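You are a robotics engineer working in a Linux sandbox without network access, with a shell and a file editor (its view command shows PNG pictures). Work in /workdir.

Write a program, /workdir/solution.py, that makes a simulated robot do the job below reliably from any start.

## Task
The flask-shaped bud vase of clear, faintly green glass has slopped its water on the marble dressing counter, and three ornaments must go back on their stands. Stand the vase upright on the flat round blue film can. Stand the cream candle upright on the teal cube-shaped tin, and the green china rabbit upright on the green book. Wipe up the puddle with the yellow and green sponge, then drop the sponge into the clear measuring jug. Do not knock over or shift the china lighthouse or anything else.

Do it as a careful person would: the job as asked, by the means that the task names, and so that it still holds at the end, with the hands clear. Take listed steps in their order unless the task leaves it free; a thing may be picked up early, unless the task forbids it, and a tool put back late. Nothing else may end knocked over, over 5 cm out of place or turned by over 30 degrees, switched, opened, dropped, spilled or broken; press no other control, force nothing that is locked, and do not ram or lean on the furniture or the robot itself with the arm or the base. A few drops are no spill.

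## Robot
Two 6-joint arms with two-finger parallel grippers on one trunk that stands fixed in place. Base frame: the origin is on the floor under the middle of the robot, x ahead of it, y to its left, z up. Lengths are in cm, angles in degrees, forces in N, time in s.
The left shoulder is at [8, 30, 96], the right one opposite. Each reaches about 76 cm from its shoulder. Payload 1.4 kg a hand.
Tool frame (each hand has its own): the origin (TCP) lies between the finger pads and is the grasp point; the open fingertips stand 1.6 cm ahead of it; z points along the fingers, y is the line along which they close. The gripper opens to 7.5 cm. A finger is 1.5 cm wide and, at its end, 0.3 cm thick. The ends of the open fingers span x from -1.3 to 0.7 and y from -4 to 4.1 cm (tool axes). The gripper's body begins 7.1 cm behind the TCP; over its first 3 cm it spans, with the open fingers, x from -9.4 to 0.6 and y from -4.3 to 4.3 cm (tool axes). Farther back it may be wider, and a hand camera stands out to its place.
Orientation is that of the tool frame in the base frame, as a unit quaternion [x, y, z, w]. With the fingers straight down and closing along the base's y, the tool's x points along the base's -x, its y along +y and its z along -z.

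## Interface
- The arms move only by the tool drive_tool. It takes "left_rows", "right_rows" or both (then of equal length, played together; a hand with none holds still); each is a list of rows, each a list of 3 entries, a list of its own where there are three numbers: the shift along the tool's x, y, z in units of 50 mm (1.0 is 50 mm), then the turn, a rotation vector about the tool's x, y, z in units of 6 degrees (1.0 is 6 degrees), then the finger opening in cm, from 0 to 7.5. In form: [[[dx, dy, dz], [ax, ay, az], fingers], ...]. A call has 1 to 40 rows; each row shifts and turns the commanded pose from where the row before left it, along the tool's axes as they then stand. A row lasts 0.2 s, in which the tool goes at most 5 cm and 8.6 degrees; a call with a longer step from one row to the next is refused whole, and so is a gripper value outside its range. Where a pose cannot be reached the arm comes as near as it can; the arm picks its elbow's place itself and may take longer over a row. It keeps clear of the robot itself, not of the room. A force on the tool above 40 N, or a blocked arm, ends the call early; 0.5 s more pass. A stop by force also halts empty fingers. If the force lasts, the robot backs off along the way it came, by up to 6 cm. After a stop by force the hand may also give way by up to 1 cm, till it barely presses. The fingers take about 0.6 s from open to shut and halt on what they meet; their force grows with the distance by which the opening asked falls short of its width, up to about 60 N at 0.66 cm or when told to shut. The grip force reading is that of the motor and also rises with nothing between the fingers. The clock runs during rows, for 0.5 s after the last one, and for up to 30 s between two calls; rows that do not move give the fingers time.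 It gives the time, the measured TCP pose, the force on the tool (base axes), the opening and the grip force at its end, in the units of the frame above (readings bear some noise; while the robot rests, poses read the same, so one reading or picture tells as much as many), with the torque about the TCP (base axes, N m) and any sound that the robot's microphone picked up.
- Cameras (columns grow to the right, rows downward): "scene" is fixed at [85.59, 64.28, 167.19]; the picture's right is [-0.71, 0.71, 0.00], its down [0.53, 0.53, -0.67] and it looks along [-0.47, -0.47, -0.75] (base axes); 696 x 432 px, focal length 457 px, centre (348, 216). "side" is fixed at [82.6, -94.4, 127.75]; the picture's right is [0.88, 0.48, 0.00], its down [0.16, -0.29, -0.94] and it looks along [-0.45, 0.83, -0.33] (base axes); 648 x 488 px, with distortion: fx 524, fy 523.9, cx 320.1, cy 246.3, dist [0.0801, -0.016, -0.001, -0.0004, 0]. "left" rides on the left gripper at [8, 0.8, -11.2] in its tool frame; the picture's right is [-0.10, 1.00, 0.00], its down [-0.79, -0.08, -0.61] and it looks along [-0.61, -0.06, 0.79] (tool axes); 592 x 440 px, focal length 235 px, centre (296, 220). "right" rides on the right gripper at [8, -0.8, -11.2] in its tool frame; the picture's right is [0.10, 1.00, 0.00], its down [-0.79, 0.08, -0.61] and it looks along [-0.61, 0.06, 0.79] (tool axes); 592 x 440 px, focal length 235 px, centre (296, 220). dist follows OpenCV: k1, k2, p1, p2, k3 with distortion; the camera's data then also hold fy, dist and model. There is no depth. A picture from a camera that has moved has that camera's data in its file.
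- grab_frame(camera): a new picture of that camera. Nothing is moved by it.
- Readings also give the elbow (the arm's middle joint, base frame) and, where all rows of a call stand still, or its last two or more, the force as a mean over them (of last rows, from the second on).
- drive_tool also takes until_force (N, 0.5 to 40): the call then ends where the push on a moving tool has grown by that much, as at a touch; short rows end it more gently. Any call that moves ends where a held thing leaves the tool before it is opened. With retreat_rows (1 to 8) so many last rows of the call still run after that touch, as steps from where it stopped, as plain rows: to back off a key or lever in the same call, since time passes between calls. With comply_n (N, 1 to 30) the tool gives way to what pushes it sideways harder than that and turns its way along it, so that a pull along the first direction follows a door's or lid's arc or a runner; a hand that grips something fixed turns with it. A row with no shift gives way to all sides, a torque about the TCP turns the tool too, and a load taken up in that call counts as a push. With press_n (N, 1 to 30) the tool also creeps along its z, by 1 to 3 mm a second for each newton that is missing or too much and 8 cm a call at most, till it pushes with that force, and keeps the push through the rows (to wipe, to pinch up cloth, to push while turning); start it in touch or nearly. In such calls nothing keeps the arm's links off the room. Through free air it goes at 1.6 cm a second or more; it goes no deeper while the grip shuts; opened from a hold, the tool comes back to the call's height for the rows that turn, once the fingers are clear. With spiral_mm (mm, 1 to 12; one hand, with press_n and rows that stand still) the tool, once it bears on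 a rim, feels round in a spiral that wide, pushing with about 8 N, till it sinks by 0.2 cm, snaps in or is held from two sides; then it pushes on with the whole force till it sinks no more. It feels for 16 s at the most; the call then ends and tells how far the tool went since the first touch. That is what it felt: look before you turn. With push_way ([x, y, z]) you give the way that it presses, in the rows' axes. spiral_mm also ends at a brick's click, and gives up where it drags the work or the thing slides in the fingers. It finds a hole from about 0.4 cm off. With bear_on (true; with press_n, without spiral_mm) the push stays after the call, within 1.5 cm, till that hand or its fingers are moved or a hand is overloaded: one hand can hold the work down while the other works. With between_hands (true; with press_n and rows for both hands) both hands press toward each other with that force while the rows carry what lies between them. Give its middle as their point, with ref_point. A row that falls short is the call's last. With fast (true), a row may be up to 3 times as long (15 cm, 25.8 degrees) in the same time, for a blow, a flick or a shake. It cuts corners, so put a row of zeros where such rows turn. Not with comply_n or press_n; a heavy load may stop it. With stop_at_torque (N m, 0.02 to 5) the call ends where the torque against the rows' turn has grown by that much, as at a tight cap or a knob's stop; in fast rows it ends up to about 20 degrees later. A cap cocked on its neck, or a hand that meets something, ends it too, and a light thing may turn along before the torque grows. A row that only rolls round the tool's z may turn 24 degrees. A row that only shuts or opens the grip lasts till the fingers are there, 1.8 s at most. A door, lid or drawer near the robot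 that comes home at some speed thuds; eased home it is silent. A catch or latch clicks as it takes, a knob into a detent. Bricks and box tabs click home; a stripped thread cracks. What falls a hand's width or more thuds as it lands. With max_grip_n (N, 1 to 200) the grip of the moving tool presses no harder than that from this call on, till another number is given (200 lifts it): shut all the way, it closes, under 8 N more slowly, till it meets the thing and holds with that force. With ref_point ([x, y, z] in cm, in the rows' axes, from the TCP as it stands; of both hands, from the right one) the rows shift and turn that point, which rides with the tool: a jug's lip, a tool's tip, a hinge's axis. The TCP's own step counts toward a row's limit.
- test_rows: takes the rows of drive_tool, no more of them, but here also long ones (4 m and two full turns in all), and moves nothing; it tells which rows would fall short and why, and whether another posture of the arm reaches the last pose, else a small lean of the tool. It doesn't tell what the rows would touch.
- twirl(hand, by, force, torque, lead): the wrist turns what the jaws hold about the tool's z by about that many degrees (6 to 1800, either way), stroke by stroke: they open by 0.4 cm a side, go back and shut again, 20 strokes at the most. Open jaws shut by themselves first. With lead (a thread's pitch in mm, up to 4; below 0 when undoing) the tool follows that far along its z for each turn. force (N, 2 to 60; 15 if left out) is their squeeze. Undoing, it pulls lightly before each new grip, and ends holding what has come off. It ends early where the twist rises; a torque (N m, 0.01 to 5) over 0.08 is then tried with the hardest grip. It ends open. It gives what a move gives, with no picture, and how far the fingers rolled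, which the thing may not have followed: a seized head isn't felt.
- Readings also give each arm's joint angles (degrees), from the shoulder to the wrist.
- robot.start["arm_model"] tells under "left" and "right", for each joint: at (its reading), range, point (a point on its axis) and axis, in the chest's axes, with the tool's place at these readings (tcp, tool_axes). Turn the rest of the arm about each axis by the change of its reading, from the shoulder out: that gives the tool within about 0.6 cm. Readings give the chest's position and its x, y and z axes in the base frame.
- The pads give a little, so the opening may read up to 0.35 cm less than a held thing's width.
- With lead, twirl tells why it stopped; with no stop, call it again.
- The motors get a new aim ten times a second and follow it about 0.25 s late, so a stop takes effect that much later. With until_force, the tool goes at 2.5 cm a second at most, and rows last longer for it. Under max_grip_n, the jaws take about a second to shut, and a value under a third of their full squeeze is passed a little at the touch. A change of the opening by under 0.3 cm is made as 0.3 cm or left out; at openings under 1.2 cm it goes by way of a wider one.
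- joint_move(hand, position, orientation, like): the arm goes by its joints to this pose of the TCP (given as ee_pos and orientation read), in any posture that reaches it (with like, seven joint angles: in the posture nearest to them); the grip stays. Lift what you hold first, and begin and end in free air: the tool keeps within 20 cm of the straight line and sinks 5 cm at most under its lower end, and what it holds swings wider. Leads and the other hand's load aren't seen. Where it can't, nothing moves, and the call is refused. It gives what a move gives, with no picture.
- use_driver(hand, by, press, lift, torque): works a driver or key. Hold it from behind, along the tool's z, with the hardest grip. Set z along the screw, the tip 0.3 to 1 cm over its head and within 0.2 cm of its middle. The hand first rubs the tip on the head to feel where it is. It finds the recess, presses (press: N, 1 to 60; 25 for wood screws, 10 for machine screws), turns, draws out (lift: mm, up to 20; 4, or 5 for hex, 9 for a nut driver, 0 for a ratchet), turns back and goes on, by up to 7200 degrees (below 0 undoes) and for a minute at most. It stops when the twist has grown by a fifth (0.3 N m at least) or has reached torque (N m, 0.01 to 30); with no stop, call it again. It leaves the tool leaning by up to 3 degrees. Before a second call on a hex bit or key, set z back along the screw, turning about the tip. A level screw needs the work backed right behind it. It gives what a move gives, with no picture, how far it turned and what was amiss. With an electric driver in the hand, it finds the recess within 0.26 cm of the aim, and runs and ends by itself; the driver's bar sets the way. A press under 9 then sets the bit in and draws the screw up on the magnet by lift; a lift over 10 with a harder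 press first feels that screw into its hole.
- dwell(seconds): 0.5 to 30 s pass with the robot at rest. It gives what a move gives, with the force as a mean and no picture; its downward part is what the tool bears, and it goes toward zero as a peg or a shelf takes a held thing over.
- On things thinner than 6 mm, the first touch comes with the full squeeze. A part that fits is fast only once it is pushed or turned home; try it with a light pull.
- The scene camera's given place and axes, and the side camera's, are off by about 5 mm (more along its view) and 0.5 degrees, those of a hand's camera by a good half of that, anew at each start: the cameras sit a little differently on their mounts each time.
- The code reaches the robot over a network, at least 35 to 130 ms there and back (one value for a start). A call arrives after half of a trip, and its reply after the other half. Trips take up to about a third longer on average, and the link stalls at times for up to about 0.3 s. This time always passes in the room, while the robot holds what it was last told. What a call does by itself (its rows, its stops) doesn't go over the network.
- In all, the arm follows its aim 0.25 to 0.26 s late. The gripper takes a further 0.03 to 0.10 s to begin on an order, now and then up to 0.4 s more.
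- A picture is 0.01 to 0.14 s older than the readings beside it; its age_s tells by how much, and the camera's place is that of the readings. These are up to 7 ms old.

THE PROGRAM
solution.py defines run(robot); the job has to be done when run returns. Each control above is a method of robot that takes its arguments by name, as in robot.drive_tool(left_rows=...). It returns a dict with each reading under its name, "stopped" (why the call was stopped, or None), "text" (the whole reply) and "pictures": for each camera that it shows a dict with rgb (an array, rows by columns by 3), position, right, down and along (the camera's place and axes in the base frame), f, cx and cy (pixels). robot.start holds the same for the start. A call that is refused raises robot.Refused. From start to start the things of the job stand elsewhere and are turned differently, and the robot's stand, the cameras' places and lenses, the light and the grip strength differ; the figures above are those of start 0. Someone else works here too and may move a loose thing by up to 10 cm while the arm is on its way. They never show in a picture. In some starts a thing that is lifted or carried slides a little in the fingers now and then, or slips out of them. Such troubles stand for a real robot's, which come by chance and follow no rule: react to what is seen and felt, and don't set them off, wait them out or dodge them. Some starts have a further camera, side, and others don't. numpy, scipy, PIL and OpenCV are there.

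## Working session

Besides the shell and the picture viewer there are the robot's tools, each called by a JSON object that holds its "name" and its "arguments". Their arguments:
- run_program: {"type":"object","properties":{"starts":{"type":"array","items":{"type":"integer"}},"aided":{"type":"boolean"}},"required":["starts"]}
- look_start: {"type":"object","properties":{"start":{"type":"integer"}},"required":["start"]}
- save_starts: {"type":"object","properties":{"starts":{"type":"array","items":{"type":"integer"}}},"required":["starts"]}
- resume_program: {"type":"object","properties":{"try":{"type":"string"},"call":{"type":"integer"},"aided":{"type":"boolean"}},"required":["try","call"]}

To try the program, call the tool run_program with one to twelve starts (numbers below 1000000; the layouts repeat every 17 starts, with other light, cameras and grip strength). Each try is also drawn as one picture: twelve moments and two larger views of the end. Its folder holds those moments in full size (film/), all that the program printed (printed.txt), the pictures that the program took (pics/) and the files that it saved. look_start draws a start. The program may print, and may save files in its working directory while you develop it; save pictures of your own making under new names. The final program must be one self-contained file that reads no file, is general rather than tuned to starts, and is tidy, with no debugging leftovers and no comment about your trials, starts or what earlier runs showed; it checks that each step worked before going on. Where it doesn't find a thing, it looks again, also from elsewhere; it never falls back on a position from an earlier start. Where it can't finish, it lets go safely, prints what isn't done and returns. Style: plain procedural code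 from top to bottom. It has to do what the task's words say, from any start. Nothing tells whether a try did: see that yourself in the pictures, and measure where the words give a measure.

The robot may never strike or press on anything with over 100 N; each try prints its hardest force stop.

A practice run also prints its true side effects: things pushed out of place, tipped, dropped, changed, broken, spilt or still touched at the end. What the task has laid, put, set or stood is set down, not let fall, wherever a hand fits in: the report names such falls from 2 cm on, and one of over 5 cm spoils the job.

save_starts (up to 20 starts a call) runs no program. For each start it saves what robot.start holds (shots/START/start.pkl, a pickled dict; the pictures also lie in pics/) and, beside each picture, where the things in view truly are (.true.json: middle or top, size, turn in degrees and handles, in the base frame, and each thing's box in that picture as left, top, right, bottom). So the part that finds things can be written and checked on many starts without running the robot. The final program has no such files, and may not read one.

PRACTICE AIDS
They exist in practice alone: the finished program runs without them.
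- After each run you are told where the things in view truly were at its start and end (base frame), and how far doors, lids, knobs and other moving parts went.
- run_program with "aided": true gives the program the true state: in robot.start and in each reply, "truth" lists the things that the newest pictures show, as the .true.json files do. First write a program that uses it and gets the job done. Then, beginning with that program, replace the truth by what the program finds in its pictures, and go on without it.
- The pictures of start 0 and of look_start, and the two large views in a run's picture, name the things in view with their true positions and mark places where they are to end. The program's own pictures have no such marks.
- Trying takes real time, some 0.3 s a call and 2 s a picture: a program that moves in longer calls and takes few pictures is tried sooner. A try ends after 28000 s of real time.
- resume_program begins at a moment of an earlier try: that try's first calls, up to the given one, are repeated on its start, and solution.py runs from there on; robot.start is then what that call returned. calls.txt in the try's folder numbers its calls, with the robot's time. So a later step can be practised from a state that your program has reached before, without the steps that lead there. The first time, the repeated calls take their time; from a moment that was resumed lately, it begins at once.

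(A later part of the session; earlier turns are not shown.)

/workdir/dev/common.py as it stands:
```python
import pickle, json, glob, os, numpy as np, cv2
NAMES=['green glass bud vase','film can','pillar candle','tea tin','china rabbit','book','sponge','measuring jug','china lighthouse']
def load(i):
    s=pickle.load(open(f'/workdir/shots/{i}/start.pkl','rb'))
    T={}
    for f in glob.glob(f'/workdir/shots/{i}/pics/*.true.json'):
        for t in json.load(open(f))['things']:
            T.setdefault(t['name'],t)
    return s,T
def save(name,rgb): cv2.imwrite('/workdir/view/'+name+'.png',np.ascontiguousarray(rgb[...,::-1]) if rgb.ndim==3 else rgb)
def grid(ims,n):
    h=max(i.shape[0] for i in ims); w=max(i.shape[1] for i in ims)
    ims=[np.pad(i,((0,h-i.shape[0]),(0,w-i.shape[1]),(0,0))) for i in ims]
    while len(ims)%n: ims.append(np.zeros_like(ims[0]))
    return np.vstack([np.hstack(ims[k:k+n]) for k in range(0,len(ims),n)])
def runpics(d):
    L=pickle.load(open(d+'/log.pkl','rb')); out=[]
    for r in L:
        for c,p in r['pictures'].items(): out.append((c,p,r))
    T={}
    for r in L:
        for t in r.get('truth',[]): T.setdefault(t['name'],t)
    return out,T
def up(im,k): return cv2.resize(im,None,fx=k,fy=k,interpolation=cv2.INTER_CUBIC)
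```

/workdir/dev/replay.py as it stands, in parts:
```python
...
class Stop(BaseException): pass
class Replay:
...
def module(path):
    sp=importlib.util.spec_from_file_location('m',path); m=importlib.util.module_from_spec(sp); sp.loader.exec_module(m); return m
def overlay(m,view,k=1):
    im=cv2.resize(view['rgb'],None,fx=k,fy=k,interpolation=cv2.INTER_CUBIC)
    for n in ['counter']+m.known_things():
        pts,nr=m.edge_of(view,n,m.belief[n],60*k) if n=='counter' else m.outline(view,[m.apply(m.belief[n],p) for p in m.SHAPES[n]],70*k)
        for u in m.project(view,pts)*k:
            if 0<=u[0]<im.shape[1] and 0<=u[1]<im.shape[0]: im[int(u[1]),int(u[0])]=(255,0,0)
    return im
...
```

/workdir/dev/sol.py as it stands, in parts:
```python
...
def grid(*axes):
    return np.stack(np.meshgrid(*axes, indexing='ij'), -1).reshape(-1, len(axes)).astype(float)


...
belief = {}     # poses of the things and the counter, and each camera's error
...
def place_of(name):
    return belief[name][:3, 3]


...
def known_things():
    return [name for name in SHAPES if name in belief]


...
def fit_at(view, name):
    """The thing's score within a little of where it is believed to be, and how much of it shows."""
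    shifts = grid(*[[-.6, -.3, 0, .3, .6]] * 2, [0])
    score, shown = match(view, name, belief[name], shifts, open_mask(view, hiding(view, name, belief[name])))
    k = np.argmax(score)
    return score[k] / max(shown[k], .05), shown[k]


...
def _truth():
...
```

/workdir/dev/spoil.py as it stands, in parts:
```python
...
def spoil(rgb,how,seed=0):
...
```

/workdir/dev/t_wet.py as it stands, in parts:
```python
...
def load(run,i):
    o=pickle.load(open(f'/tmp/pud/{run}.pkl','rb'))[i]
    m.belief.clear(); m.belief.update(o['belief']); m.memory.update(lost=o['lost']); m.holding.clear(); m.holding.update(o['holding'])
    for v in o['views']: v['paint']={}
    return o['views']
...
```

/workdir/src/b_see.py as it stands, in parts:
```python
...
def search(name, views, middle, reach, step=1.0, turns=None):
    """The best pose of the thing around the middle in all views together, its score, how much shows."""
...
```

```bash
cd /workdir; cat src/d_job.py
```

```text
# ---------------------------------------------------------------- looking about

def home_pose(hand):
    return tool_pose([26, 32 * SIDE[hand], 106], -10 * SIDE[hand], 22) @ belief[hand]


def viewing_pose(hand, y):
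    """A pose high before the counter's edge, at y or as near as the hand gets, for its camera to look."""
    y = SIDE[hand] * max(y * SIDE[hand], 6)
    return tool_pose([max(place_of('counter')[0] - 8, 24), y, 111], (y - 30 * SIDE[hand]) * 1.2, 30) @ belief[hand]


def go_home(hand):
    for _ in range(3):
        if travel(hand, home_pose(hand)):
            break
        rise(hand, 3)


def survey():
    """Raise both hands, look at the counter and find everything."""
    send({hand: rows_along(hand, [shifted(read_pose(hand), [-2, 0, 9]), home_pose(hand)], 3) for hand in SIDE})
    find_counter(grab(['scene']))
    send({hand: rows_along(hand, [viewing_pose(hand, 23 * SIDE[hand])], 3) for hand in SIDE})
    views = []
    for hand in SIDE:
        picture = robot.grab_frame(camera=hand)['pictures'][hand]
        find_mount(hand, [robot.start['pictures'][hand], picture])
        views.append(make_view(hand, picture))
    send({hand: rows_along(hand, [home_pose(hand)], 3) for hand in SIDE})
    views += grab(['scene', 'side'])
    find_all(views)
    remember(views)
    memory['puddle'] = find_puddle(views)
    report(views)  #DBG


def unseen(names):
    return [name for name in names if name not in belief or name in memory['lost']]


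def locate(*names):
    """Make sure of where these things are, if need be by looking again from other places."""
    for left, right in ((30, -30), (10, -45), (45, -10), (20, -20)):
        if not unseen(names):
            break
        travel('left', viewing_pose('left', left))
        travel('right', viewing_pose('right', right))
        views = look_round(*SIDE)
        for name in SHAPES:
            if name not in belief:
                pose, score, _ = search_counter(name, views)
                note('   locate', name, '%.2f' % score, pose[:3, 3].round(1))  #DBG
                if score > .25:
                    adopt(name, pose)
        for hand in SIDE:
            go_home(hand)
    return not unseen(names)


# ---------------------------------------------------------------- taking a thing

# Per thing: height of the grasp, least and greatest width in the grip, squeeze in N, and how
# far the hand stands back from the grasp while its fingers are still clear of the thing.
HOLD = {'vase': (9, 2.4, 4.6, 25, 7.5), 'candle': (6.5, 4.4, 5.7, 25, 7.5),
        'rabbit': (3, 3.9, 5.9, 25, 9), 'sponge': (2.5, 2.5, 6.2, 10, 5)}
PAD_OFFSET = .5     # the pads' middle lies this far from the TCP, to the tool's -x
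PALM = 6.3          # a held thing may reach this far back between the fingers


def grasps_of(name):
    """The ways to hold the thing, as tool poses in its own frame, and a price for each."""
    headings = {'rabbit': grid([0, 180], [-24, -12, 0, 12, 24]).sum(1), 'sponge': [0, 180]}
    options = grid(headings.get(name, np.arange(0, 360, 10)), np.arange(0, 71, 7),
                   [0, -8, 8, -16, 16] if name in headings else [0])
    poses, prices = [], []
    for heading, tilt, lean in options:
        pose = tool_pose(UP * HOLD[name][0], heading, tilt) @ make_pose([PAD_OFFSET, 0, 0], [np.radians(lean), 0, 0])
        shallow = max(0, -PALM - apply(np.linalg.inv(pose), np.vstack(SHAPES[name]))[:, 2].min())
        askew = abs((heading + 90) % 180 - 90) if name in headings else 0
        slant = tilt / 12 if name == 'sponge' else (tilt - 30) / 22
        poses.append(backed(pose, shallow))
        prices.append(2 * shallow + (lean / 9) ** 2 + (askew / 20) ** 2 + slant ** 2)
    return np.array(poses), np.array(prices)


def setting_poses(pose, spot):
    """The poses in which a thing may stand on the spot, and a price for turning it so far."""
    spins = np.arange(-90, 91, 10)
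    yaw = np.arctan2(pose[1, 0], pose[0, 0])
    return np.array([make_pose(spot, UP * (yaw + np.radians(spin))) for spin in spins]), (spins / 70) ** 2


def price_at(hand, name, poses):
    """The price of the hand at these poses round the thing, backed off from it, and lifting it."""
    distance = HOLD[name][4]
    stages = [poses, backed(poses, distance / 2), backed(poses, distance + 3), shifted(poses, 4 * UP)]
    return np.max([price(hand, stage, hand_balls(OPEN), [name]) for stage in stages], 0)


def choose_grasp(name, pose, spot, sweep=()):
    """The least price for taking the thing from the pose to the spot, with its hand and grasp.

    The hand should also be able to shift it from the spot by each step of the sweep.
    """
    grasps, own_prices = grasps_of(name)
    goals, spin_prices = setting_poses(pose, spot)
    best = (np.inf, None, None)
    for hand in SIDE:
        prices = own_prices + price_at(hand, name, pose @ grasps)
        able = np.flatnonzero(prices < IMPOSSIBLE)
        if len(able):
            ends = goals @ grasps[able, None]
            strains = [strain(joint_room(hand, shifted(ends, step))) / 2 for step in sweep]
            prices = prices[able] + (price_at(hand, name, ends) + sum(strains) + spin_prices).min(1)
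            if prices.min() < best[0]:
                best = (prices.min(), hand, grasps[able[prices.argmin()]])
    return best


def close_in(hand, name, grasp):
    """Bring the open fingers round the thing, looking on the way; False if it moves or is lost."""
    planned, distance = belief[name].copy(), HOLD[name][4]
    if not travel(hand, backed(planned @ grasp, distance + 3)):
        return False
    for stop in (distance, distance / 2, 0, 0):
        doubt(name, (.3, .3, 0), (0, 0, 3 if name in PERIOD else 0))
        if stop == distance or evidence(look(hand), name)[0] < .35:
            look_round(hand)
        swung = np.degrees(np.linalg.norm(turn_between(planned, belief[name])))
        if name in memory['lost'] or np.linalg.norm(place_of(name) - planned[:3, 3]) > 2 or swung > 20:
            note('   abort: moved', (place_of(name) - planned[:3, 3]).round(1), 'swung %.0f' % swung)  #DBG
            return False
        goal = backed(belief[name] @ grasp, stop)
        off = apply(np.linalg.inv(goal), true_pose(hand)[:3, 3])
        if stop < distance and np.hypot(*off[:2]) > .6 and not move(hand, backed(goal, -off[2])):
            return False
        if not move(hand, goal):
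            return False
    return True


def take(hand, name, grasp):
    """Grip the thing and lift it a little; False if that fails, or if it slides and is put back."""
    height, narrowest, widest, squeeze, _ = HOLD[name]
    if not close_in(hand, name, grasp):
        note('   FAIL close_in', name)  #DBG
        return False
    tell('before grip', hand)  #DBG
    set_fingers(hand, 0, max_grip_n=squeeze)
    tell('gripped', hand)  #DBG
    if not narrowest < reading[hand + '_width'] < widest:
        note('   FAIL width', name)  #DBG
        return False
    seat = np.linalg.inv(true_pose(hand)) @ belief[name]
    seat[1, 3] -= apply(seat, UP * height)[1]
    holding[hand], level = (name, seat), place_of(name)[2]
    rise(hand, 3.5)
    tell('lifted', hand)  #DBG
    if hand in holding:
        look_round(hand)
        note('   slid %.1f' % np.linalg.norm((holding[hand][1] - seat)[:3, 3]))  #DBG
        if np.linalg.norm((holding[hand][1] - seat)[:3, 3]) > 1.8:
            note('   FAIL slid', name)  #DBG
            let_go(hand, level)
    return hand in holding


def withdraw(hand, name):
    """Open the fingers and draw them back from the thing."""
    if memory['opening'][hand] < OPEN:
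        set_fingers(hand, OPEN)
    if name in belief and gap_to(name, true_pose(hand)[:3, 3]) < 4:
        rear = apply(np.linalg.inv(true_pose(hand)) @ belief[name], np.vstack(SHAPES[name]))[:, 2].min()
        drive(hand, [backed(true_pose(hand), np.clip(4.5 - rear, 2, HOLD[name][4] + 3))], 1.5)


# ---------------------------------------------------------------- setting it down

def top_of(name):
    return apply(belief[name], UP * HEIGHT[name])


def holding_pose(hand, pose):
    """The hand's pose that puts the held thing in this pose."""
    return pose @ np.linalg.inv(holding[hand][1])


def bring_over(hand, where):
    """Carry the held thing to just over the spot that where() gives, which may move meanwhile."""
    name = holding[hand][0]
    for _ in range(5):
        goals, spin_prices = setting_poses(belief[name], where())
        goal = goals[np.argmin(price_at(hand, name, holding_pose(hand, goals)) + spin_prices)]
        for height in (4, 1.6):
            pose = holding_pose(hand, shifted(goal, height * UP))
            arrived = travel(hand, pose) if height > 2 else move(hand, pose, 1, within=.5)
            tell('over', hand)  #DBG
            if hand not in holding:
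                return False
            look_round(hand)
            if not arrived or np.linalg.norm(where() - goal[:3, 3]) > 1.5:
                break
            goal[:3, 3] = where()
        else:
            if np.linalg.norm((where() - place_of(name))[:2]) > .8:
                move(hand, shifted(true_pose(hand), (where() - place_of(name)) * [1, 1, 0]), 1, within=.5)
            return hand in holding
    return False


def lower(hand, level):
    """Lower the held thing till the surface at this level bears it and the hand hardly sinks."""
    name, stalled = holding[hand][0], 0
    for _ in range(25):
        gap = place_of(name)[2] - level
        step = np.clip(gap, .6, 1.2)
        drive(hand, [shifted(true_pose(hand), -step * UP)], .6)
        tell('lower %.2f' % (place_of(name)[2] - level), hand)  #DBG
        new_gap = place_of(name)[2] - level
        stalled = stalled + step if gap - new_gap < step / 4 else 0
        if hand not in holding or new_gap < -.4 or stalled > (.5 if new_gap < .25 else 3):
            break


def let_go(hand, level):
    """Set the held thing down where it is, draw back and look at it; False if it fell."""
    name = holding[hand][0]
    lower(hand, level)
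    held = hand in holding
    if held:
        drive(hand, [shifted(true_pose(hand), .5 * UP)], .5)
        tell('eased', hand)  #DBG
        holding.pop(hand, None)
        put_at(name, [*place_of(name)[:2], level])
    withdraw(hand, name)
    look_round(hand)
    return held


def free_places(name):
    """Places on the front of the counter, and the room there from other things and the puddle."""
    spots = grid(np.arange(6, 20, 2) + place_of('counter')[0], np.arange(-44, 45, 2), [COUNTER_Z])
    room = [gap_to(other, spots + UP) for other in known_things() if other != name]
    if memory['puddle'] is not None:
        room.append(np.linalg.norm(spots[:, None] - counter_cells()[memory['puddle']], axis=2).min(1) + 2)
    return spots, np.min(room, 0)


def put_aside(hand):
    """Set the held thing down on the nearest free part of the counter."""
    name = holding[hand][0]
    spots, room = free_places(name)
    spot = spots[np.argmin(np.linalg.norm(spots - place_of(name), axis=1) + 5 * np.maximum(8 - room, 0))]
    bring_over(hand, lambda: spot)
    if hand in holding:
        let_go(hand, COUNTER_Z)


# ---------------------------------------------------------------- the ornaments

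def is_on_stand(name):
    stand = STAND_OF[name]
    return not unseen([name]) and stand in belief and np.linalg.norm(place_of(name) - top_of(stand)) < 2.2


def relay_spot(name, goal):
    """A free spot where one hand can leave the thing for the other, and the price of both ways."""
    spots, room = free_places(name)
    merit = np.minimum(room, 9) - .15 * np.abs(spots[:, 1]) - .1 * spots[:, 0]
    best = (np.inf, None)
    for _ in range(6):
        spot = spots[merit.argmax()]
        there = shifted(belief[name], spot - place_of(name))
        cost = (choose_grasp(name, belief[name], spot)[0] + choose_grasp(name, there, goal)[0]
                + 3 * max(0, 6.5 - room[merit.argmax()]))
        if cost < best[0]:
            best = (cost, spot)
        merit[np.linalg.norm(spots - spot, axis=1) < 4.5] = -np.inf
    return best


def stand_up(name):
    """Stand the ornament on its stand, with further tries till it has been set down and seen there."""
    stand, set_down = STAND_OF[name], False
    for _ in range(7):
        if not locate(name, stand) or set_down and is_on_stand(name):
            return
        cost, hand, grasp = choose_grasp(name, belief[name], top_of(stand))
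        relay_cost, spot = relay_spot(name, top_of(stand)) if cost > 12 else (np.inf, None)
        relay = relay_cost + 6 < cost
        if relay:
            cost, hand, grasp = choose_grasp(name, belief[name], spot)
        if cost > IMPOSSIBLE:
            note('FAIL no grasp', name)  #DBG
            return
        tell_plan(name, hand, cost, grasp, spot if relay else None)  #DBG
        if take(hand, name, grasp) and bring_over(hand, lambda: spot if relay else top_of(stand)):
            set_down = let_go(hand, COUNTER_Z if relay else top_of(stand)[2]) and not relay
        elif hand in holding:
            put_aside(hand)
        withdraw(hand, name)
        go_home(hand)
        look_round(hand)


# ---------------------------------------------------------------- the sponge

def wiping_way(hand, wet):
    """Poses of the sponge that take it to and fro over the wet points, clear of all else."""
    low, high = wet.min(0), wet.max(0)
    middle, half = (low + high) / 2, (high - low) / 2
    lanes = np.linspace(-1, 1, int(half[0] / 1.7) + 1) * max(half[0] - 1.5, 0) * (half[0] >= 1.7)
    stroke = np.linspace(-1, 1, 9) * max(half[1] + .5, 4)
    wanted = np.vstack([grid([x], stroke[::(-1) ** k], [0]) for k, x in enumerate(lanes)])
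    shifts = grid(np.arange(-9, 9.1, .75), np.arange(-12, 12.1, .75), [0])
    best = (np.inf, None)
    for goal, spin_price in zip(*setting_poses(belief['sponge'], middle)):
        rim = apply(goal, grid([-4.5, -2, 2, 4.5], [-3, 0, 3], [1])) + shifts[:, None]
        room = np.min([gap_to(other, rim).min(1) for other in known_things() if other != 'sponge'], 0)
        prices = price(hand, holding_pose(hand, shifted(goal, shifts)), hand_balls(4.5))
        prices += IMPOSSIBLE * ((room < 1.2) | (middle[0] + shifts[:, 0] < place_of('counter')[0] + 4))
        chosen = (np.linalg.norm(wanted[:, None] - shifts, axis=2) + prices / 6).argmin(1)
        under = np.abs((wet[::3, None] - middle - shifts[chosen]) @ goal[:3, :2]) < [3.7, 2.2]
        cost = prices[chosen].max() + spin_price + 60 * (1 - under.all(2).any(1).mean())
        if cost < best[0]:
            best = (cost, shifted(goal, shifts[chosen]))
    note('   wipe cost %.1f' % best[0], middle.round(1), half.round(1), len(lanes))  #DBG
    return best[1] if best[0] < IMPOSSIBLE else None


def wipe(hand, wet):
    """Rub the held sponge over the wet points and back, lightly pressed down."""
    way = wiping_way(hand, wet)
    if way is None or not travel(hand, holding_pose(hand, shifted(way[0], 3 * UP))):
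        return
    look_round(hand)
    way = wiping_way(hand, wet)
    if way is None or not travel(hand, holding_pose(hand, shifted(way[0], 1.5 * UP))):
        return
    lower(hand, COUNTER_Z + .3)
    tool, start = true_pose(hand), place_of('sponge').copy()
    for poses in (way, way[::-1]):
        if hand in holding:
            level = shifted(tool, UP * (true_pose(hand) - tool)[2, 3])
            drive(hand, [shifted(level, (pose[:3, 3] - start) * [1, 1, 0]) for pose in poses], 2,
                  press_n=3, push_way=(-tool[2, :3]).tolist())
            tell('wiped', hand)  #DBG
    if hand in holding:
        rise(hand, 4)


def hold_aside(hand, spot, height):
    """Carry the sponge well to the hand's own side of the spot, so that the cameras can see there."""
    steps = grid(np.arange(-2, 5, 2), SIDE[hand] * np.arange(10, 23, 2), [height])
    poses = shifted(true_pose(hand), spot + steps - place_of('sponge'))
    prices = price(hand, poses, loaded_balls(hand)) - np.abs(steps[:, 1]) / 2
    travel(hand, poses[prices.argmin()])


def wipe_dry(hand, puddle):
    """Wipe, hold the sponge aside and look, till no water shows. True once it is dry."""
    wet, middle = puddle, counter_cells()[puddle].mean(0)
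    other = 'right' if hand == 'left' else 'left'
    for height in (4, 9, 4, 9):     # the sponge's shadow may pass for water, so it shall not stay put
        wipe(hand, counter_cells()[wet])
        if hand in holding:
            hold_aside(hand, middle, height)
        if hand not in holding:
            return False
        travel(other, viewing_pose(other, middle[1] + 14 * SIDE[other]))
        views = look(other)
        go_home(other)
        left_over, shown = water_left(views + look_round(hand), puddle)
        if shown > .9:
            if left_over.sum() * CELL ** 2 < .7:
                return True
            wet = left_over
    return False


def dropping_pose(hand):
    """The hand's pose that holds the sponge end down in the mouth of the jug."""
    options = grid(np.arange(-60, 91, 10), np.arange(30, 81, 5))
    poses = np.array([tool_pose([0, 0, 0], *option) for option in options])
    corners = np.array([apply(pose @ holding[hand][1], SHAPES['sponge'][0]) for pose in poses])
    middles = corners.mean(1)
    poses[:, :3, 3] = top_of('jug') + 3 * UP - middles * [1, 1, 0]
    girth = np.linalg.norm((corners - middles[:, None])[..., :2], axis=2).max(1)
    prices = 3 * girth + sum(price(hand, shifted(poses, lift * UP), hand_balls(OPEN)) for lift in (0, 5))
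    note('   drop', options[prices.argmin()], 'price %.1f girth %.1f' % (prices.min(), girth[prices.argmin()]))  #DBG
    return poses[prices.argmin()]


def drop_in_jug(hand):
    """Let the held sponge fall into the jug from its mouth."""
    for _ in range(5):
        goal = dropping_pose(hand)
        for lift in (5, 3, 0):
            jug = place_of('jug').copy()
            arrived = travel(hand, shifted(goal, 5 * UP)) if lift == 5 else move(hand, shifted(goal, lift * UP), 1, .5)
            if hand not in holding:
                return
            views = look_round(hand)
            adopt('jug', search('jug', views, belief['jug'], (1.2, 1.2), .3)[0], .3)
            if not arrived or 'jug' in memory['lost'] or np.linalg.norm(place_of('jug') - jug) > 1.5:
                break
            off = (top_of('jug') - middle_of('sponge')) * [1, 1, 0]
            goal[:2, 3] = (true_pose(hand)[:3, 3] + off)[:2]
        else:
            tell('dropping %s' % off.round(1), hand)  #DBG
            del holding[hand]
            put_at('sponge', place_of('jug'))
            set_fingers(hand, OPEN)
            rise(hand, 5)
            return


def is_in_jug(views):
    """Whether the sponge's colours show within the jug."""
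    inside = apply(belief['jug'], np.vstack([ring(z, r, 12) for z in (2, 4, 6, 8) for r in (1, 2.5, 4)]))
    filled = weight = 0
    for view in views:
        seen = open_mask(view, [name for name in known_things() if name not in ('jug', 'sponge')])
        colour = np.maximum(paint(view, 'sponge'), paint(view, 'vase'))
        filled += sample(colour * seen, project(view, inside[None])).mean()
        weight += sample(seen, project(view, inside[None])).mean()
    note('   in jug %.2f/%.2f' % (filled / max(weight, .3), weight))  #DBG
    return filled / max(weight, .3) > .15


def locate_puddle():
    for left, right in ((23, -23), (8, -30), (30, -5)):
        travel('left', viewing_pose('left', left))
        travel('right', viewing_pose('right', right))
        puddle = find_puddle(look_round(*SIDE))
        if puddle is not None:
            memory['puddle'] = puddle
            break
    for hand in SIDE:
        go_home(hand)
    return memory['puddle']


def clean_up():
    """Wipe up the puddle and drop the sponge in the jug; whether each was seen to be done."""
    puddle, dry, in_jug = locate_puddle(), False, False
    for _ in range(6):
        if puddle is None or not locate('sponge', 'jug'):
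            break
        cost, hand, grasp = choose_grasp('sponge', belief['sponge'], counter_cells()[puddle].mean(0),
                                         grid([-4, 4], [-6, 6], [0]))
        if cost > IMPOSSIBLE:
            note('FAIL no grasp for the sponge')  #DBG
            break
        tell_plan('sponge', hand, cost, grasp, None)  #DBG
        if take(hand, 'sponge', grasp):
            dry = dry or wipe_dry(hand, puddle)
        if hand in holding:
            drop_in_jug(hand)
        if hand in holding:
            put_aside(hand)
        if np.linalg.norm(place_of('sponge') - place_of('jug')) > 1:
            withdraw(hand, 'sponge')
            go_home(hand)
            look_round(hand)
            continue
        go_home(hand)
        sponge = belief.pop('sponge')
        in_jug = is_in_jug(look_round(hand))
        if in_jug:
            break
        belief['sponge'] = sponge
    return dry, in_jug


def run(the_robot):
    begin(the_robot)
    survey()
    locate(*SHAPES)
    for name in 2 * list(STAND_OF):
        if not is_on_stand(name):
            stand_up(name)
    dry, in_jug = clean_up()
    for hand in SIDE:
        go_home(hand)
    look_round(*SIDE)
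    undone = [f'the {name} is not seen on the {STAND_OF[name]}' for name in STAND_OF if not is_on_stand(name)]
    undone += ['the counter is not seen dry'] * (not dry) + ['the sponge is not seen in the jug'] * (not in_jug)
    print('Not done: ' + '; '.join(undone) if undone else 'All done.')
```

```bash
cd /workdir; cat dev/build.sh; cat dev/tail.py; cat dev/t_find.py; cat dev/spoil.py; ls runs | tail -30
```

```text
cd /workdir
cat src/[a-z]_*.py dev/tail.py > dev/sol.py
cat src/[a-z]_*.py | grep -v '#DBG' > dev/final.py


# ================================================================ dev wrapper
import pickle, traceback, time as _time
_KEY = dict(zip(['vase','can','candle','tin','rabbit','book','sponge','jug','lighthouse'],['green glass bud vase','film can','pillar candle','tea tin','china rabbit','book','sponge','measuring jug','china lighthouse']))
NO_SIDE = False
_LOG = []; _TRUE = {}; _HOOK = []
def note(*a): print('[%d]' % (len(_LOG) - 1), *a)
def _truth():
    out = {}
    for k, n in _KEY.items():
        if n in _TRUE:
            t = _TRUE[n]; c = np.array(t['centre'], float)
            if k == 'jug' and 'yaw' in t: c[:2] -= 1.5 * np.array([np.cos(np.radians(t['yaw'])), np.sin(np.radians(t['yaw']))])
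            if k == 'rabbit' and 'yaw' in t: c[:2] -= .35 * np.array([np.cos(np.radians(t['yaw'] - 60)), np.sin(np.radians(t['yaw'] - 60))])
            out[k] = c
    return out
def tell(what, hand):
    s = ''
    if hand in holding and _KEY[holding[hand][0]] in _TRUE:
        t = _TRUE[_KEY[holding[hand][0]]]; s = 'true %s tilt %s foot %s' % (t['centre'], t.get('tilt'), t.get('foot_top_z', t.get('top_z')))
    note('  ', what, true_pose(hand)[:3, 3].round(2), 'w', reading[hand + '_width'], 'g', reading[hand + '_grasp_force'], 'F', reading[hand + '_contact_force'], s)
def tell_plan(name, hand, cost, grasp, spot):
    pose = belief[name] @ grasp
    note('PLAN', name, hand, 'cost %.1f' % cost, 'heading %.0f tilt %.0f' % (np.degrees(np.arctan2(-pose[0, 1], pose[1, 1])), np.degrees(np.arccos(-pose[2, 2]))), '' if spot is None else spot)
def report(views):
    T = _truth(); s = ''
    for n in known_things():
        sc, sh = evidence(views, n)
        if sh > .3:
            s += ' %s:%.1f' % (n[:4], sc)
            if n in T:
                e = middle_of(n) - T[n]
                if np.linalg.norm(e) > .9 or carried(n): s += str(e.round(1)).replace(' ', ',').replace(',,', ',')
    for n in SHAPES:
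        if n not in belief or n in memory['lost']: s += ' NO-' + n
    h = views[0]['camera']
    if h in SIDE: s += ' | %s %s' % (belief[h][:3, 3].round(1), np.degrees(Rotation.from_matrix(belief[h][:3, :3]).as_rotvec()).round(1))
    if h in holding: s += ' lean %.0f' % np.degrees(np.arccos(belief[holding[h][0]][2, 2]))
    note('  look', ''.join(v['camera'][:2] for v in views), s)
    for f in _HOOK: f(views)
class _Rec:
    def __init__(self, r):
        self.r = r; self.start = r.start; self.Refused = r.Refused; self.keep(('start', {}, r.start))
        if NO_SIDE: self.start = dict(r.start, pictures={k: v for k, v in r.start['pictures'].items() if k != 'side'})
    def keep(self, item):
        _LOG.append(item)
        if isinstance(item[2], dict):
            for t in item[2].get('truth') or []: _TRUE[t['name']] = t
    def __getattr__(self, name):
        def call(**k):
            try: out = getattr(self.r, name)(**k)
            except self.Refused as e:
                self.keep((name, k, str(e))); raise
            self.keep((name, k, out)); return out
        return call
_run = run
def run(r):
    np.set_printoptions(suppress=True, linewidth=200)
    _LOG.clear(); _TRUE.clear(); t = _time.process_time()
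    import sys, io
    real, sys.stdout = sys.stdout, io.StringIO()
    try: _run(_Rec(r))
    except Exception: print(traceback.format_exc())
    text, sys.stdout = sys.stdout.getvalue(), real
    if type(r).__name__ == 'Replay': print(text); return
    open('notes.txt', 'w').write(text)
    pickle.dump(_LOG, open('log.pkl', 'wb'))
    print('\n'.join(l for l in text.split('\n') if l and (l[0] != '[' or any(w in l for w in ('DROPPED', 'FAIL')))))
    print('calls', len(_LOG), 'cpu %.0f' % (_time.process_time() - t), 'sim', reading.get('time'))
"""t_find.py RUNPREFIX how:cams ..  the survey of the current build on recorded (and spoilt) pictures"""
from replay import *
from spoil import spoil
from multiprocessing import Pool
import glob,io
def one(a):
    run,case=a; how,_,cams=case.partition(':')
    m=module('/workdir/dev/sol.py'); log=pickle.load(open(f'/workdir/runs/{run}/log.pkl','rb'))[:12]
    m.NO_SIDE='NO_SIDE = True' in open(f'/workdir/runs/{run}/solution.py').read()
    for n,k,r in log:
        for c,p in r.get('pictures',{}).items():
            if c[:2] in cams: p['rgb']=spoil(p['rgb'],how)
    out={}
    def hook(views):
        T=m._truth(); K=[n for n in m.known_things() if n in T]; E={n:(m.middle_of(n)-T[n])[:2] for n in K}; off=np.median(list(E.values()),0)
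        out.update(err={n:np.linalg.norm(e-off) for n,e in E.items()},score={n:m.evidence(views,n)[0] for n in K},miss=[n for n in m.SHAPES if n not in m.belief],
                   pud=None if m.memory['puddle'] is None else m.counter_cells()[m.memory['puddle']].mean(0)[:2].round(0),area=0 if m.memory['puddle'] is None else m.memory['puddle'].sum()/16)
        raise Stop()
    m._HOOK.append(hook); so=sys.stdout
    try: m.run(Replay(log))
    except Stop: pass
    sys.stdout=so; return out
if __name__=='__main__':
    runs=[d.split('/')[-1] for d in sorted(glob.glob(f'/workdir/runs/{sys.argv[1]}*'))]; base={}
    for case in sys.argv[2:]:
        with Pool(2) as p: R=p.map(one,[(r,case) for r in runs],1)
        names=['book','can','tin','sponge','rabbit','vase','candle','lighthouse','jug']
        print('==',case,'min/median score',' '.join('%s %.2f/%.2f'%(n[:4],*np.percentile([o['score'][n] for o in R if n in o.get('score',{})] or [0],[0,50])) for n in names))
        for r,o in zip(runs,R):
            if not o: print('  ',r,'CRASH'); continue
            base.setdefault(r,o['pud']); bad={n:round(e,1) for n,e in o['err'].items() if e>1}
            pud=o['pud'] is None or base[r] is not None and np.linalg.norm(o['pud']-base[r])>1.5 or not 35<o['area']<75
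            if bad or o['miss'] or pud: print('  ',r[9:],o['miss'] or '',bad or '',('puddle',o['pud'],o['area']) if pud else '')
import numpy as np, cv2
def spoil(rgb,how,seed=0):
    x=rgb.astype(np.float32); r=np.random.default_rng(seed)
    if how=='over': x=x*(400/np.percentile(x[...,1],80))
    if how=='bright': x=x*(275/np.percentile(x[...,1],80))
    if how=='dark': x=x*.4+r.normal(0,3,x.shape)
    if how=='blur': x=cv2.GaussianBlur(x,(0,0),1.8)
    if how=='grain': x=x+r.normal(0,9,x.shape)
    if how=='cast': x=x*[.85,1,1.2]
    return np.clip(x,0,255).astype(np.uint8)
011_start56
011_start57
011_start58
011_start59
011_start61
011_start62
012_start63
012_start64
012_start65
012_start66
012_start67
012_start68
012_start69
012_start70
012_start71
012_start72
012_start73
012_start78
013_start100005
013_start123456
013_start200017
013_start300022
013_start400001
013_start500011
013_start600020
013_start654321
013_start700003
013_start800009
013_start900024
013_start987654
```

```bash
cd /workdir/dev; cat replay.py | head -80; cat sub.py; cat summ.py
```

```text
"""replay.py RUN CALL [CALL..]: replays a run with its own solution.py, draws looks that end at these calls."""
import sys, pickle, importlib.util, numpy as np, cv2
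sys.path.insert(0,'/workdir/dev')
import common as C
class Stop(BaseException): pass
class Replay:
    class Refused(Exception): pass
    def __init__(s,log,last=1e9): s.log=log; s.k=0; s.start=log[0][2]; s.last=last
    def nxt(s,name,**k):
        s.k+=1
        if s.k>=len(s.log) or s.k>s.last: raise Stop()
        n,a,r=s.log[s.k]
        if n!=name or a.get('camera')!=k.get('camera'): print('DIVERGED at',s.k); raise Stop()
        if isinstance(r,str): raise s.Refused(r)
        return r
    def drive_tool(s,**k): return s.nxt('drive_tool',**k)
    def grab_frame(s,**k): return s.nxt('grab_frame',**k)
    def joint_move(s,**k): return s.nxt('joint_move',**k)
    def dwell(s,**k): return s.nxt('dwell',**k)
def module(path):
    sp=importlib.util.spec_from_file_location('m',path); m=importlib.util.module_from_spec(sp); sp.loader.exec_module(m); return m
def overlay(m,view,k=1):
    im=cv2.resize(view['rgb'],None,fx=k,fy=k,interpolation=cv2.INTER_CUBIC)
    for n in ['counter']+m.known_things():
        pts,nr=m.edge_of(view,n,m.belief[n],60*k) if n=='counter' else m.outline(view,[m.apply(m.belief[n],p) for p in m.SHAPES[n]],70*k)
        for u in m.project(view,pts)*k:
            if 0<=u[0]<im.shape[1] and 0<=u[1]<im.shape[0]: im[int(u[1]),int(u[0])]=(255,0,0)
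    return im
def play(run,last,hook,path=None):
    m=module(path or f'/workdir/runs/{run}/solution.py'); log=pickle.load(open(f'/workdir/runs/{run}/log.pkl','rb'))
    m._HOOK.append(lambda views: hook(m,len(m._LOG)-1,views))
    out=sys.stdout
    try: m.run(Replay(log,last))
    except Stop: pass
    sys.stdout=out
    return m
if __name__=='__main__':
    want={}
    for a in sys.argv[2:]:
        k,_,c=a.partition(':'); want[int(k)]=c
    ims=[]
    def hook(m,k,views):
        if k in want: ims.extend(overlay(m,v)[:440,:640] for v in views if not want[k] or v['camera'][:2] in want[k])
    play(sys.argv[1],max(want),hook)
    C.save('a',C.grid(ims,2))
def sub(path, old, new):
    s=open('/workdir/'+path).read(); assert s.count(old)==1, (path, old, s.count(old)); open('/workdir/'+path,'w').write(s.replace(old,new))
"""summ.py RUNPREFIX: the notable lines of each run's notes."""
import sys,glob,re
for d in sorted(glob.glob(f'/workdir/runs/{sys.argv[1]}*'),key=lambda s:int(s.split('start')[1])):
    print('==',d.split('/')[-1])
    try: L=open(d+'/notes.txt').read().split('\n')
    except FileNotFoundError: continue
    out=[]
    for l in L:
        m=re.search(r'follow (\w+) was (\S+)/(\S+) new (\S+)',l)
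        if m and float(m[4])<=max(.3,float(m[2])+.2) and float(m[2])>.2: continue
        if any(w in l for w in ('FAIL','DROPPED','stopped','abort','follow','locate','water left','in jug','PLAN','puddle')) or l[:1]!='[':
            out.append(re.sub(r'\s+',' ',l).replace('heading ','h').replace('tilt ','t').replace('cost ','c').replace('stopped: stopped in ','').replace('; the commanded pose is now the measured one','')[:110])
    print(' | '.join(o for o in out if o))
```

```bash
cd /workdir/dev; cat > t_dbg.py <<'E'
"""t_dbg.py RUN case : each search_counter result in the survey"""
from replay import *
from spoil import spoil
run,case=sys.argv[1:3]; how,_,cams=case.partition(':')
m=module('/workdir/dev/sol.py'); log=pickle.load(open(f'/workdir/runs/{run}/log.pkl','rb'))[:12]
m.NO_SIDE='NO_SIDE = True' in open(f'/workdir/runs/{run}/solution.py').read()
for n,k,r in log:
    for c,p in r.get('pictures',{}).items():
        if c[:2] in cams: p['rgb']=spoil(p['rgb'],how)
so=sys.stdout; sc=m.search_counter
def spy(name,views):
    out=sc(name,views); T=m._truth()
    per=[]
    old=m.belief.get(name); m.belief[name]=out[0]
    per=['%s %.2f/%.2f'%(v['camera'][:2],*m.fit_at(v,name)) for v in views]
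    if old is None: del m.belief[name]
    else: m.belief[name]=old
    print(name,len(views),out[0][:3,3].round(1),'%.2f/%.2f'%out[1:],'true',T.get(name,np.zeros(3)).round(1),per,'counter %.1f'%m.place_of('counter')[0],file=so); return out
m.search_counter=spy
def hook(views):
    print({n:['%.2f/%.2f'%m.fit_at(v,n) for v in views] for n in m.known_things()},file=so)
    print({h:np.degrees(m.Rotation.from_matrix(m.belief[h][:3,:3]).as_rotvec()).round(1) for h in m.SIDE},file=so)
    C.save('a',C.grid([cv2.resize(overlay(m,v),(640,440)) for v in views],2)); raise Stop()
m._HOOK.append(hook)
try: m.run(Replay(log))
except Stop: pass
E
python t_dbg.py 013_start200017 none; python t_dbg.py 013_start500011 over:sc
```

```text
book 1 [ 52.6 -44.   81. ] 0.95/1.00 true [ 52.2 -42.1  82.3] ['sc 0.96/1.00'] counter 39.0
can 1 [60.3 20.3 81. ] 0.64/1.00 true [60. 22. 82.] ['sc 0.74/1.00'] counter 39.0
tin 1 [ 59.7 -17.7  81. ] 0.86/1.00 true [ 59.6 -15.7  85. ] ['sc 0.90/1.00'] counter 39.0
sponge 1 [48.3 27.3 81. ] 0.93/1.00 true [48.2 28.7 82.7] ['sc 0.97/1.00'] counter 39.0
vase 1 [47.3  1.3 81. ] 0.92/1.00 true [47.2  3.1 87.5] ['sc 0.96/1.00'] counter 39.0
book 3 [ 52.5 -43.3  81. ] 0.94/2.81 true [ 52.2 -42.1  82.3] ['le 1.00/0.81', 'ri 0.96/1.00', 'sc 0.96/1.00'] counter 39.5
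can 3 [60.5 21.  81. ] 0.65/2.69 true [60. 22. 82.] ['le 0.79/1.00', 'ri 0.83/0.69', 'sc 0.70/1.00'] counter 39.5
tin 3 [ 60.2 -16.7  81. ] 0.79/2.94 true [ 59.6 -15.7  85. ] ['le 0.92/0.95', 'ri 0.88/1.00', 'sc 0.84/1.00'] counter 39.5
sponge 3 [48.5 28.  81. ] 0.90/3.00 true [48.2 28.7 82.7] ['le 1.00/1.00', 'ri 0.84/1.00', 'sc 0.98/1.00'] counter 39.5
rabbit 3 [ 45.9 -20.3  81. ] 0.21/2.94 true [ 45.9 -19.3  86. ] ['le -0.09/0.95', 'ri 0.55/1.00', 'sc 0.32/1.00'] counter 39.5
vase 3 [47.5  2.3 81. ] 0.96/2.75 true [47.2  3.1 87.5] ['le 0.99/0.96', 'ri 0.96/0.82', 'sc 0.97/1.00'] counter 39.5
candle 3 [ 42.2 -12.7  81. ] 0.62/3.00 true [ 42.1 -11.9  86. ] ['le 0.82/1.00', 'ri 0.84/1.00', 'sc 0.56/1.00'] counter 39.5
lighthouse 3 [61.8  0.2 81. ] 0.59/2.26 true [61.3  1.3 87.3] ['le 0.53/0.93', 'ri 0.74/0.46', 'sc 0.74/1.00'] counter 39.5
jug 3 [50.5 55.  81. ] 0.73/2.06 true [49.8 55.8 88.3] ['le 0.60/0.60', 'ri 0.86/0.46', 'sc 0.92/1.00'] counter 39.5
{'book': ['1.00/0.81', '0.99/1.00', '0.97/1.00'], 'can': ['0.79/1.00', '0.84/0.69', '0.71/1.00'], 'tin': ['0.90/0.95', '0.87/1.00', '0.91/0.96'], 'sponge': ['1.00/1.00', '0.84/1.00', '0.99/1.00'], 'vase': ['0.99/0.97', '0.98/0.80', '0.97/1.00'], 'candle': ['0.82/1.00', '0.83/1.00', '0.57/1.00'], 'lighthouse': ['0.54/0.93', '0.73/0.46', '0.74/1.00'], 'jug': ['0.60/0.60', '0.84/0.46', '0.92/1.00']}
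{'left': array([ 1.1, -4.2, -3.3]), 'right': array([ 1.4, -1.7, -2.3])}
book 1 [44.3 28.7 81. ] 0.27/1.00 true [ 48.4 -49.6  82.3] ['sc 0.28/1.00'] counter 33.4
can 1 [53.4  9.1 81. ] 0.22/1.00 true [53.9  9.9 82. ] ['sc 0.26/1.00'] counter 33.4
tin 1 [ 52.7 -31.1  81. ] 0.24/1.00 true [ 52.9 -30.4  85. ] ['sc 0.26/1.00'] counter 33.4
sponge 1 [ 39.7 -23.4  81. ] 0.25/1.00 true [41.6 24.3 82.7] ['sc 0.27/1.00'] counter 33.4
vase 1 [ 54.  -51.7  81. ] 0.26/0.96 true [ 54.4 -12.8  87.5] ['sc 0.30/0.95'] counter 33.4
book 3 [35.9 21.3 81. ] 0.31/3.00 true [ 48.4 -49.6  82.3] ['le 0.40/1.00', 'ri 0.35/1.00', 'sc 0.24/1.00'] counter 32.9
can 3 [52.3 10.3 81. ] 0.15/3.00 true [53.9  9.9 82. ] ['le 0.53/1.00', 'ri 0.00/1.00', 'sc 0.17/1.00'] counter 32.9
tin 3 [ 50.6 -30.   81. ] 0.03/3.00 true [ 52.9 -30.4  85. ] ['le 0.44/1.00', 'ri -0.45/1.00', 'sc 0.23/1.00'] counter 32.9
sponge 3 [ 48.6 -54.7  81. ] 0.17/1.67 true [41.6 24.3 82.7] ['le 0.37/0.69', 'ri 0.58/0.53', 'sc -0.47/0.46'] counter 32.9
rabbit 3 [ 38.9 -27.6  81. ] 0.09/2.87 true [ 40.5 -27.   86. ] ['le 0.26/1.00', 'ri -0.34/0.82', 'sc 0.39/1.00'] counter 32.9
vase 3 [ 52.5 -11.6  81. ] 0.15/2.48 true [ 54.4 -12.8  87.5] ['le 0.71/1.00', 'ri -0.14/1.00', 'sc 0.15/0.59'] counter 32.9
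candle 3 [ 40.6 -10.   81. ] 0.39/2.07 true [40.9 -9.8 86. ] ['le 0.73/1.00', 'ri 0.35/1.00', 'sc 0.48/0.10'] counter 32.9
lighthouse 3 [61.8  1.6 81. ] -0.19/2.29 true [56.2 -3.2 87.3] ['le -0.50/0.19', 'ri 0.31/1.00', 'sc -0.50/1.00'] counter 32.9
jug 3 [41.6 47.  81. ] 0.36/1.97 true [43.4 47.5 88.3] ['le 0.68/1.00', 'ri 0.13/0.63', 'sc 0.15/0.34'] counter 32.9
{'book': ['0.42/1.00', '0.30/1.00', '0.23/1.00'], 'candle': ['0.89/1.00', '0.31/1.00', '0.52/0.10'], 'jug': ['0.50/1.00', '0.19/0.58', '0.16/0.37']}
{'left': array([ 1.3, -1.1, -0.8]), 'right': array([ 2. , -8.2, -6. ])}
```

View /workdir/view/a.png

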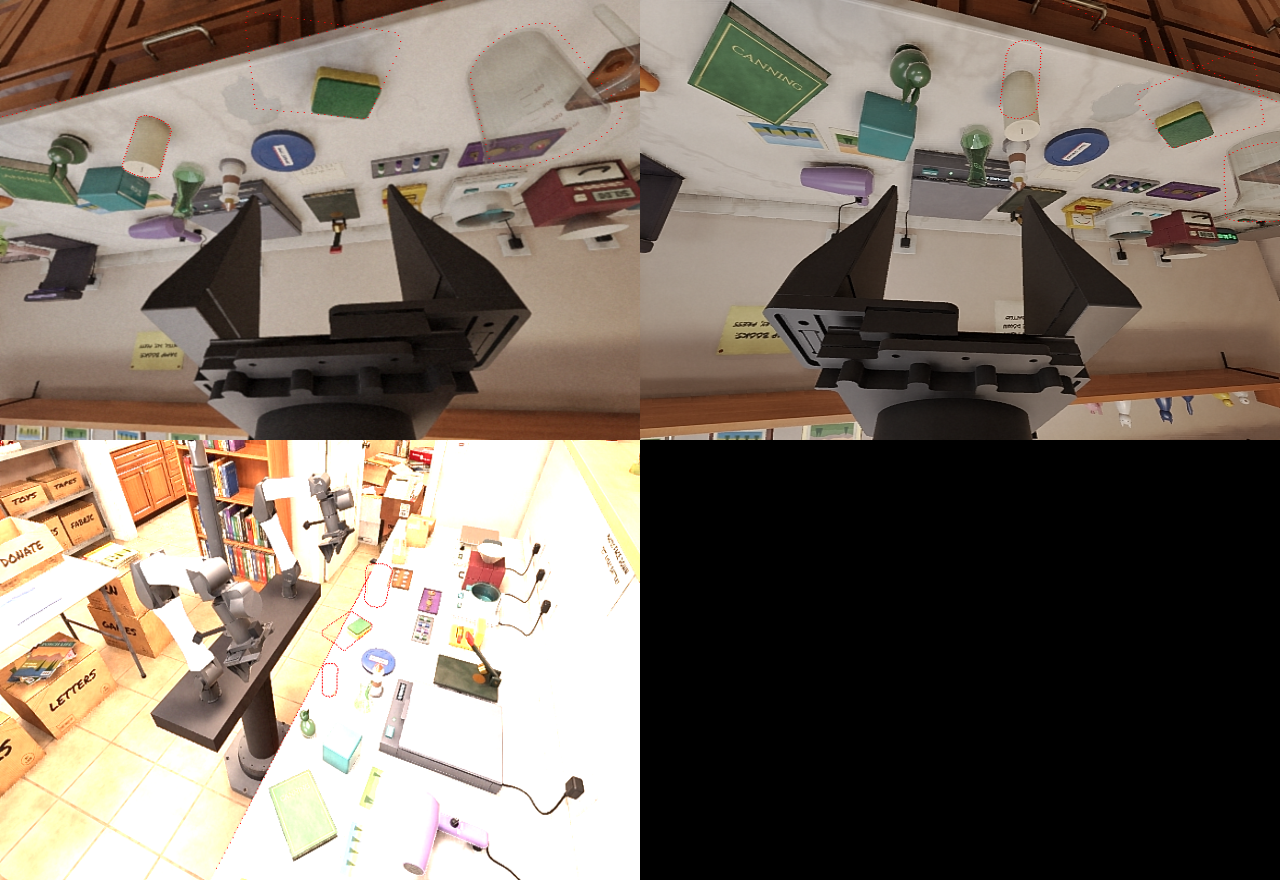

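```bash
cd /workdir/dev; cat > t_expo.py <<'E'
import glob,pickle,numpy as np,cv2,re
rows={}
def add(s,pics):
    for c,p in pics.items():
        g=p['rgb'].astype(float)
        rows[(s,c)]=(np.percentile(g[...,1],80),(g.min(2)>246).mean(),np.abs(g[...,1]-cv2.medianBlur(p['rgb'],3)[...,1]).mean(), np.log(g[...,0].mean()/g[...,2].mean()))
for d in glob.glob('/workdir/shots/*/start.pkl'): add(int(d.split('/')[-2]),pickle.load(open(d,'rb'))['pictures'])
for d in glob.glob('/workdir/runs/01[0-3]*/log.pkl'):
    add(int(re.search(r'start(\d+)',d)[1]),pickle.load(open(d,'rb'))[0][2]['pictures'])
for cam in ('scene','side','left','right'):
    R=np.array([v for (s,c),v in rows.items() if c==cam]); S=[s for (s,c) in rows if c==cam]
    print(cam,len(R),'p80',np.percentile(R[:,0],[0,5,50,95,100]).round(),'clipped top',[(S[k],round(R[k,1],2)) for k in np.argsort(-R[:,1])[:5]],'grain',np.percentile(R[:,2],[0,50,95,100]).round(1),'cast',np.percentile(R[:,3],[0,50,100]).round(2), 'darkest',[S[k] for k in np.argsort(R[:,0])[:3]])
E
python t_expo.py
```

```text
scene 82 p80 [114. 152. 178. 199. 221.] clipped top [(987654, np.float64(0.01)), (38, np.float64(0.01)), (6, np.float64(0.0)), (59, np.float64(0.0)), (800009, np.float64(0.0))] grain [1.3 2.6 4.  4.5] cast [0.12 0.3  0.44] darkest [28, 70, 9]
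side 82 p80 [134. 144. 166. 195. 208.] clipped top [(100005, np.float64(0.01)), (64, np.float64(0.01)), (300022, np.float64(0.0)), (2, np.float64(0.0)), (6, np.float64(0.0))] grain [1.1 1.9 2.9 3.2] cast [0.21 0.28 0.55] darkest [41, 69, 61]
left 82 p80 [105. 139. 172. 203. 213.] clipped top [(20, np.float64(0.03)), (72, np.float64(0.0)), (57, np.float64(0.0)), (22, np.float64(0.0)), (73, np.float64(0.0))] grain [0.7 1.4 2.5 3. ] cast [0.18 0.34 0.59] darkest [54, 31, 65]
right 82 p80 [141. 147. 178. 205. 255.] clipped top [(100005, np.float64(0.33)), (987654, np.float64(0.0)), (20, np.float64(0.0)), (37, np.float64(0.0)), (25, np.float64(0.0))] grain [0.5 1.5 2.8 3.2] cast [0.13 0.31 0.48] darkest [47, 53, 69]
```

{"name": "save_starts", "arguments": {"starts": [110001,120002,130003,140004,150005,160006,170007,180008,190009,210010,220011,230012,240013,250014,260015,270016,280017,290018,310019,320020]}}

```text
shots/110001: start.pkl, pics/000_scene.true.json, pics/000_right.true.json, pics/000_left.true.json, pics/000_side.true.json
shots/120002: start.pkl, pics/000_scene.true.json, pics/000_right.true.json, pics/000_left.true.json, pics/000_side.true.json
shots/130003: start.pkl, pics/000_scene.true.json, pics/000_right.true.json, pics/000_left.true.json, pics/000_side.true.json
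shots/140004: start.pkl, pics/000_scene.true.json, pics/000_right.true.json, pics/000_left.true.json, pics/000_side.true.json
shots/150005: start.pkl, pics/000_scene.true.json, pics/000_right.true.json, pics/000_left.true.json, pics/000_side.true.json
shots/160006: start.pkl, pics/000_scene.true.json, pics/000_right.true.json, pics/000_left.true.json, pics/000_side.true.json
shots/170007: start.pkl, pics/000_scene.true.json, pics/000_right.true.json, pics/000_left.true.json, pics/000_side.true.json
shots/180008: start.pkl, pics/000_scene.true.json, pics/000_right.true.json, pics/000_left.true.json, pics/000_side.true.json
shots/190009: start.pkl, pics/000_scene.true.json, pics/000_right.true.json, pics/000_left.true.json, pics/000_side.true.json
shots/210010: start.pkl, pics/000_scene.true.json, pics/000_right.true.json, pics/000_left.true.json, pics/000_side.true.json
shots/220011: start.pkl, pics/000_scene.true.json, pics/000_right.true.json, pics/000_left.true.json, pics/000_side.true.json
shots/230012: start.pkl, pics/000_scene.true.json, pics/000_right.true.json, pics/000_left.true.json, pics/000_side.true.json
shots/240013: start.pkl, pics/000_scene.true.json, pics/000_right.true.json, pics/000_left.true.json, pics/000_side.true.json
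shots/250014: start.pkl, pics/000_scene.true.json, pics/000_right.true.json, pics/000_left.true.json, pics/000_side.true.json
shots/260015: start.pkl, pics/000_scene.true.json, pics/000_right.true.json, pics/000_left.true.json, pics/000_side.true.json
shots/270016: start.pkl, pics/000_scene.true.json, pics/000_right.true.json, pics/000_left.true.json, pics/000_side.true.json
shots/280017: start.pkl, pics/000_scene.true.json, pics/000_right.true.json, pics/000_left.true.json, pics/000_side.true.json
shots/290018: start.pkl, pics/000_scene.true.json, pics/000_right.true.json, pics/000_left.true.json, pics/000_side.true.json
shots/310019: start.pkl, pics/000_scene.true.json, pics/000_right.true.json, pics/000_left.true.json, pics/000_side.true.json
shots/320020: start.pkl, pics/000_scene.true.json, pics/000_right.true.json, pics/000_left.true.json, pics/000_side.true.json
```

{"name": "save_starts", "arguments": {"starts": [330021,340022,350023,360024,370025,380026,390027,410028,420029,430030,440031,450032,460033,470034,480035,490036,510037,520038,530039,540040]}}

```text
shots/330021: start.pkl, pics/000_scene.true.json, pics/000_right.true.json, pics/000_left.true.json, pics/000_side.true.json
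shots/340022: start.pkl, pics/000_scene.true.json, pics/000_right.true.json, pics/000_left.true.json, pics/000_side.true.json
shots/350023: start.pkl, pics/000_scene.true.json, pics/000_right.true.json, pics/000_left.true.json, pics/000_side.true.json
shots/360024: start.pkl, pics/000_scene.true.json, pics/000_right.true.json, pics/000_left.true.json, pics/000_side.true.json
shots/370025: start.pkl, pics/000_scene.true.json, pics/000_right.true.json, pics/000_left.true.json, pics/000_side.true.json
shots/380026: start.pkl, pics/000_scene.true.json, pics/000_right.true.json, pics/000_left.true.json, pics/000_side.true.json
shots/390027: start.pkl, pics/000_scene.true.json, pics/000_right.true.json, pics/000_left.true.json, pics/000_side.true.json
shots/410028: start.pkl, pics/000_scene.true.json, pics/000_right.true.json, pics/000_left.true.json, pics/000_side.true.json
shots/420029: start.pkl, pics/000_scene.true.json, pics/000_right.true.json, pics/000_left.true.json, pics/000_side.true.json
shots/430030: start.pkl, pics/000_scene.true.json, pics/000_right.true.json, pics/000_left.true.json, pics/000_side.true.json
shots/440031: start.pkl, pics/000_scene.true.json, pics/000_right.true.json, pics/000_left.true.json, pics/000_side.true.json
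shots/450032: start.pkl, pics/000_scene.true.json, pics/000_right.true.json, pics/000_left.true.json, pics/000_side.true.json
shots/460033: start.pkl, pics/000_scene.true.json, pics/000_right.true.json, pics/000_left.true.json, pics/000_side.true.json
shots/470034: start.pkl, pics/000_scene.true.json, pics/000_right.true.json, pics/000_left.true.json, pics/000_side.true.json
shots/480035: start.pkl, pics/000_scene.true.json, pics/000_right.true.json, pics/000_left.true.json, pics/000_side.true.json
shots/490036: start.pkl, pics/000_scene.true.json, pics/000_right.true.json, pics/000_left.true.json, pics/000_side.true.json
shots/510037: start.pkl, pics/000_scene.true.json, pics/000_right.true.json, pics/000_left.true.json, pics/000_side.true.json
shots/520038: start.pkl, pics/000_scene.true.json, pics/000_right.true.json, pics/000_left.true.json, pics/000_side.true.json
shots/530039: start.pkl, pics/000_scene.true.json, pics/000_right.true.json, pics/000_left.true.json, pics/000_side.true.json
shots/540040: start.pkl, pics/000_scene.true.json, pics/000_right.true.json, pics/000_left.true.json, pics/000_side.true.json
```

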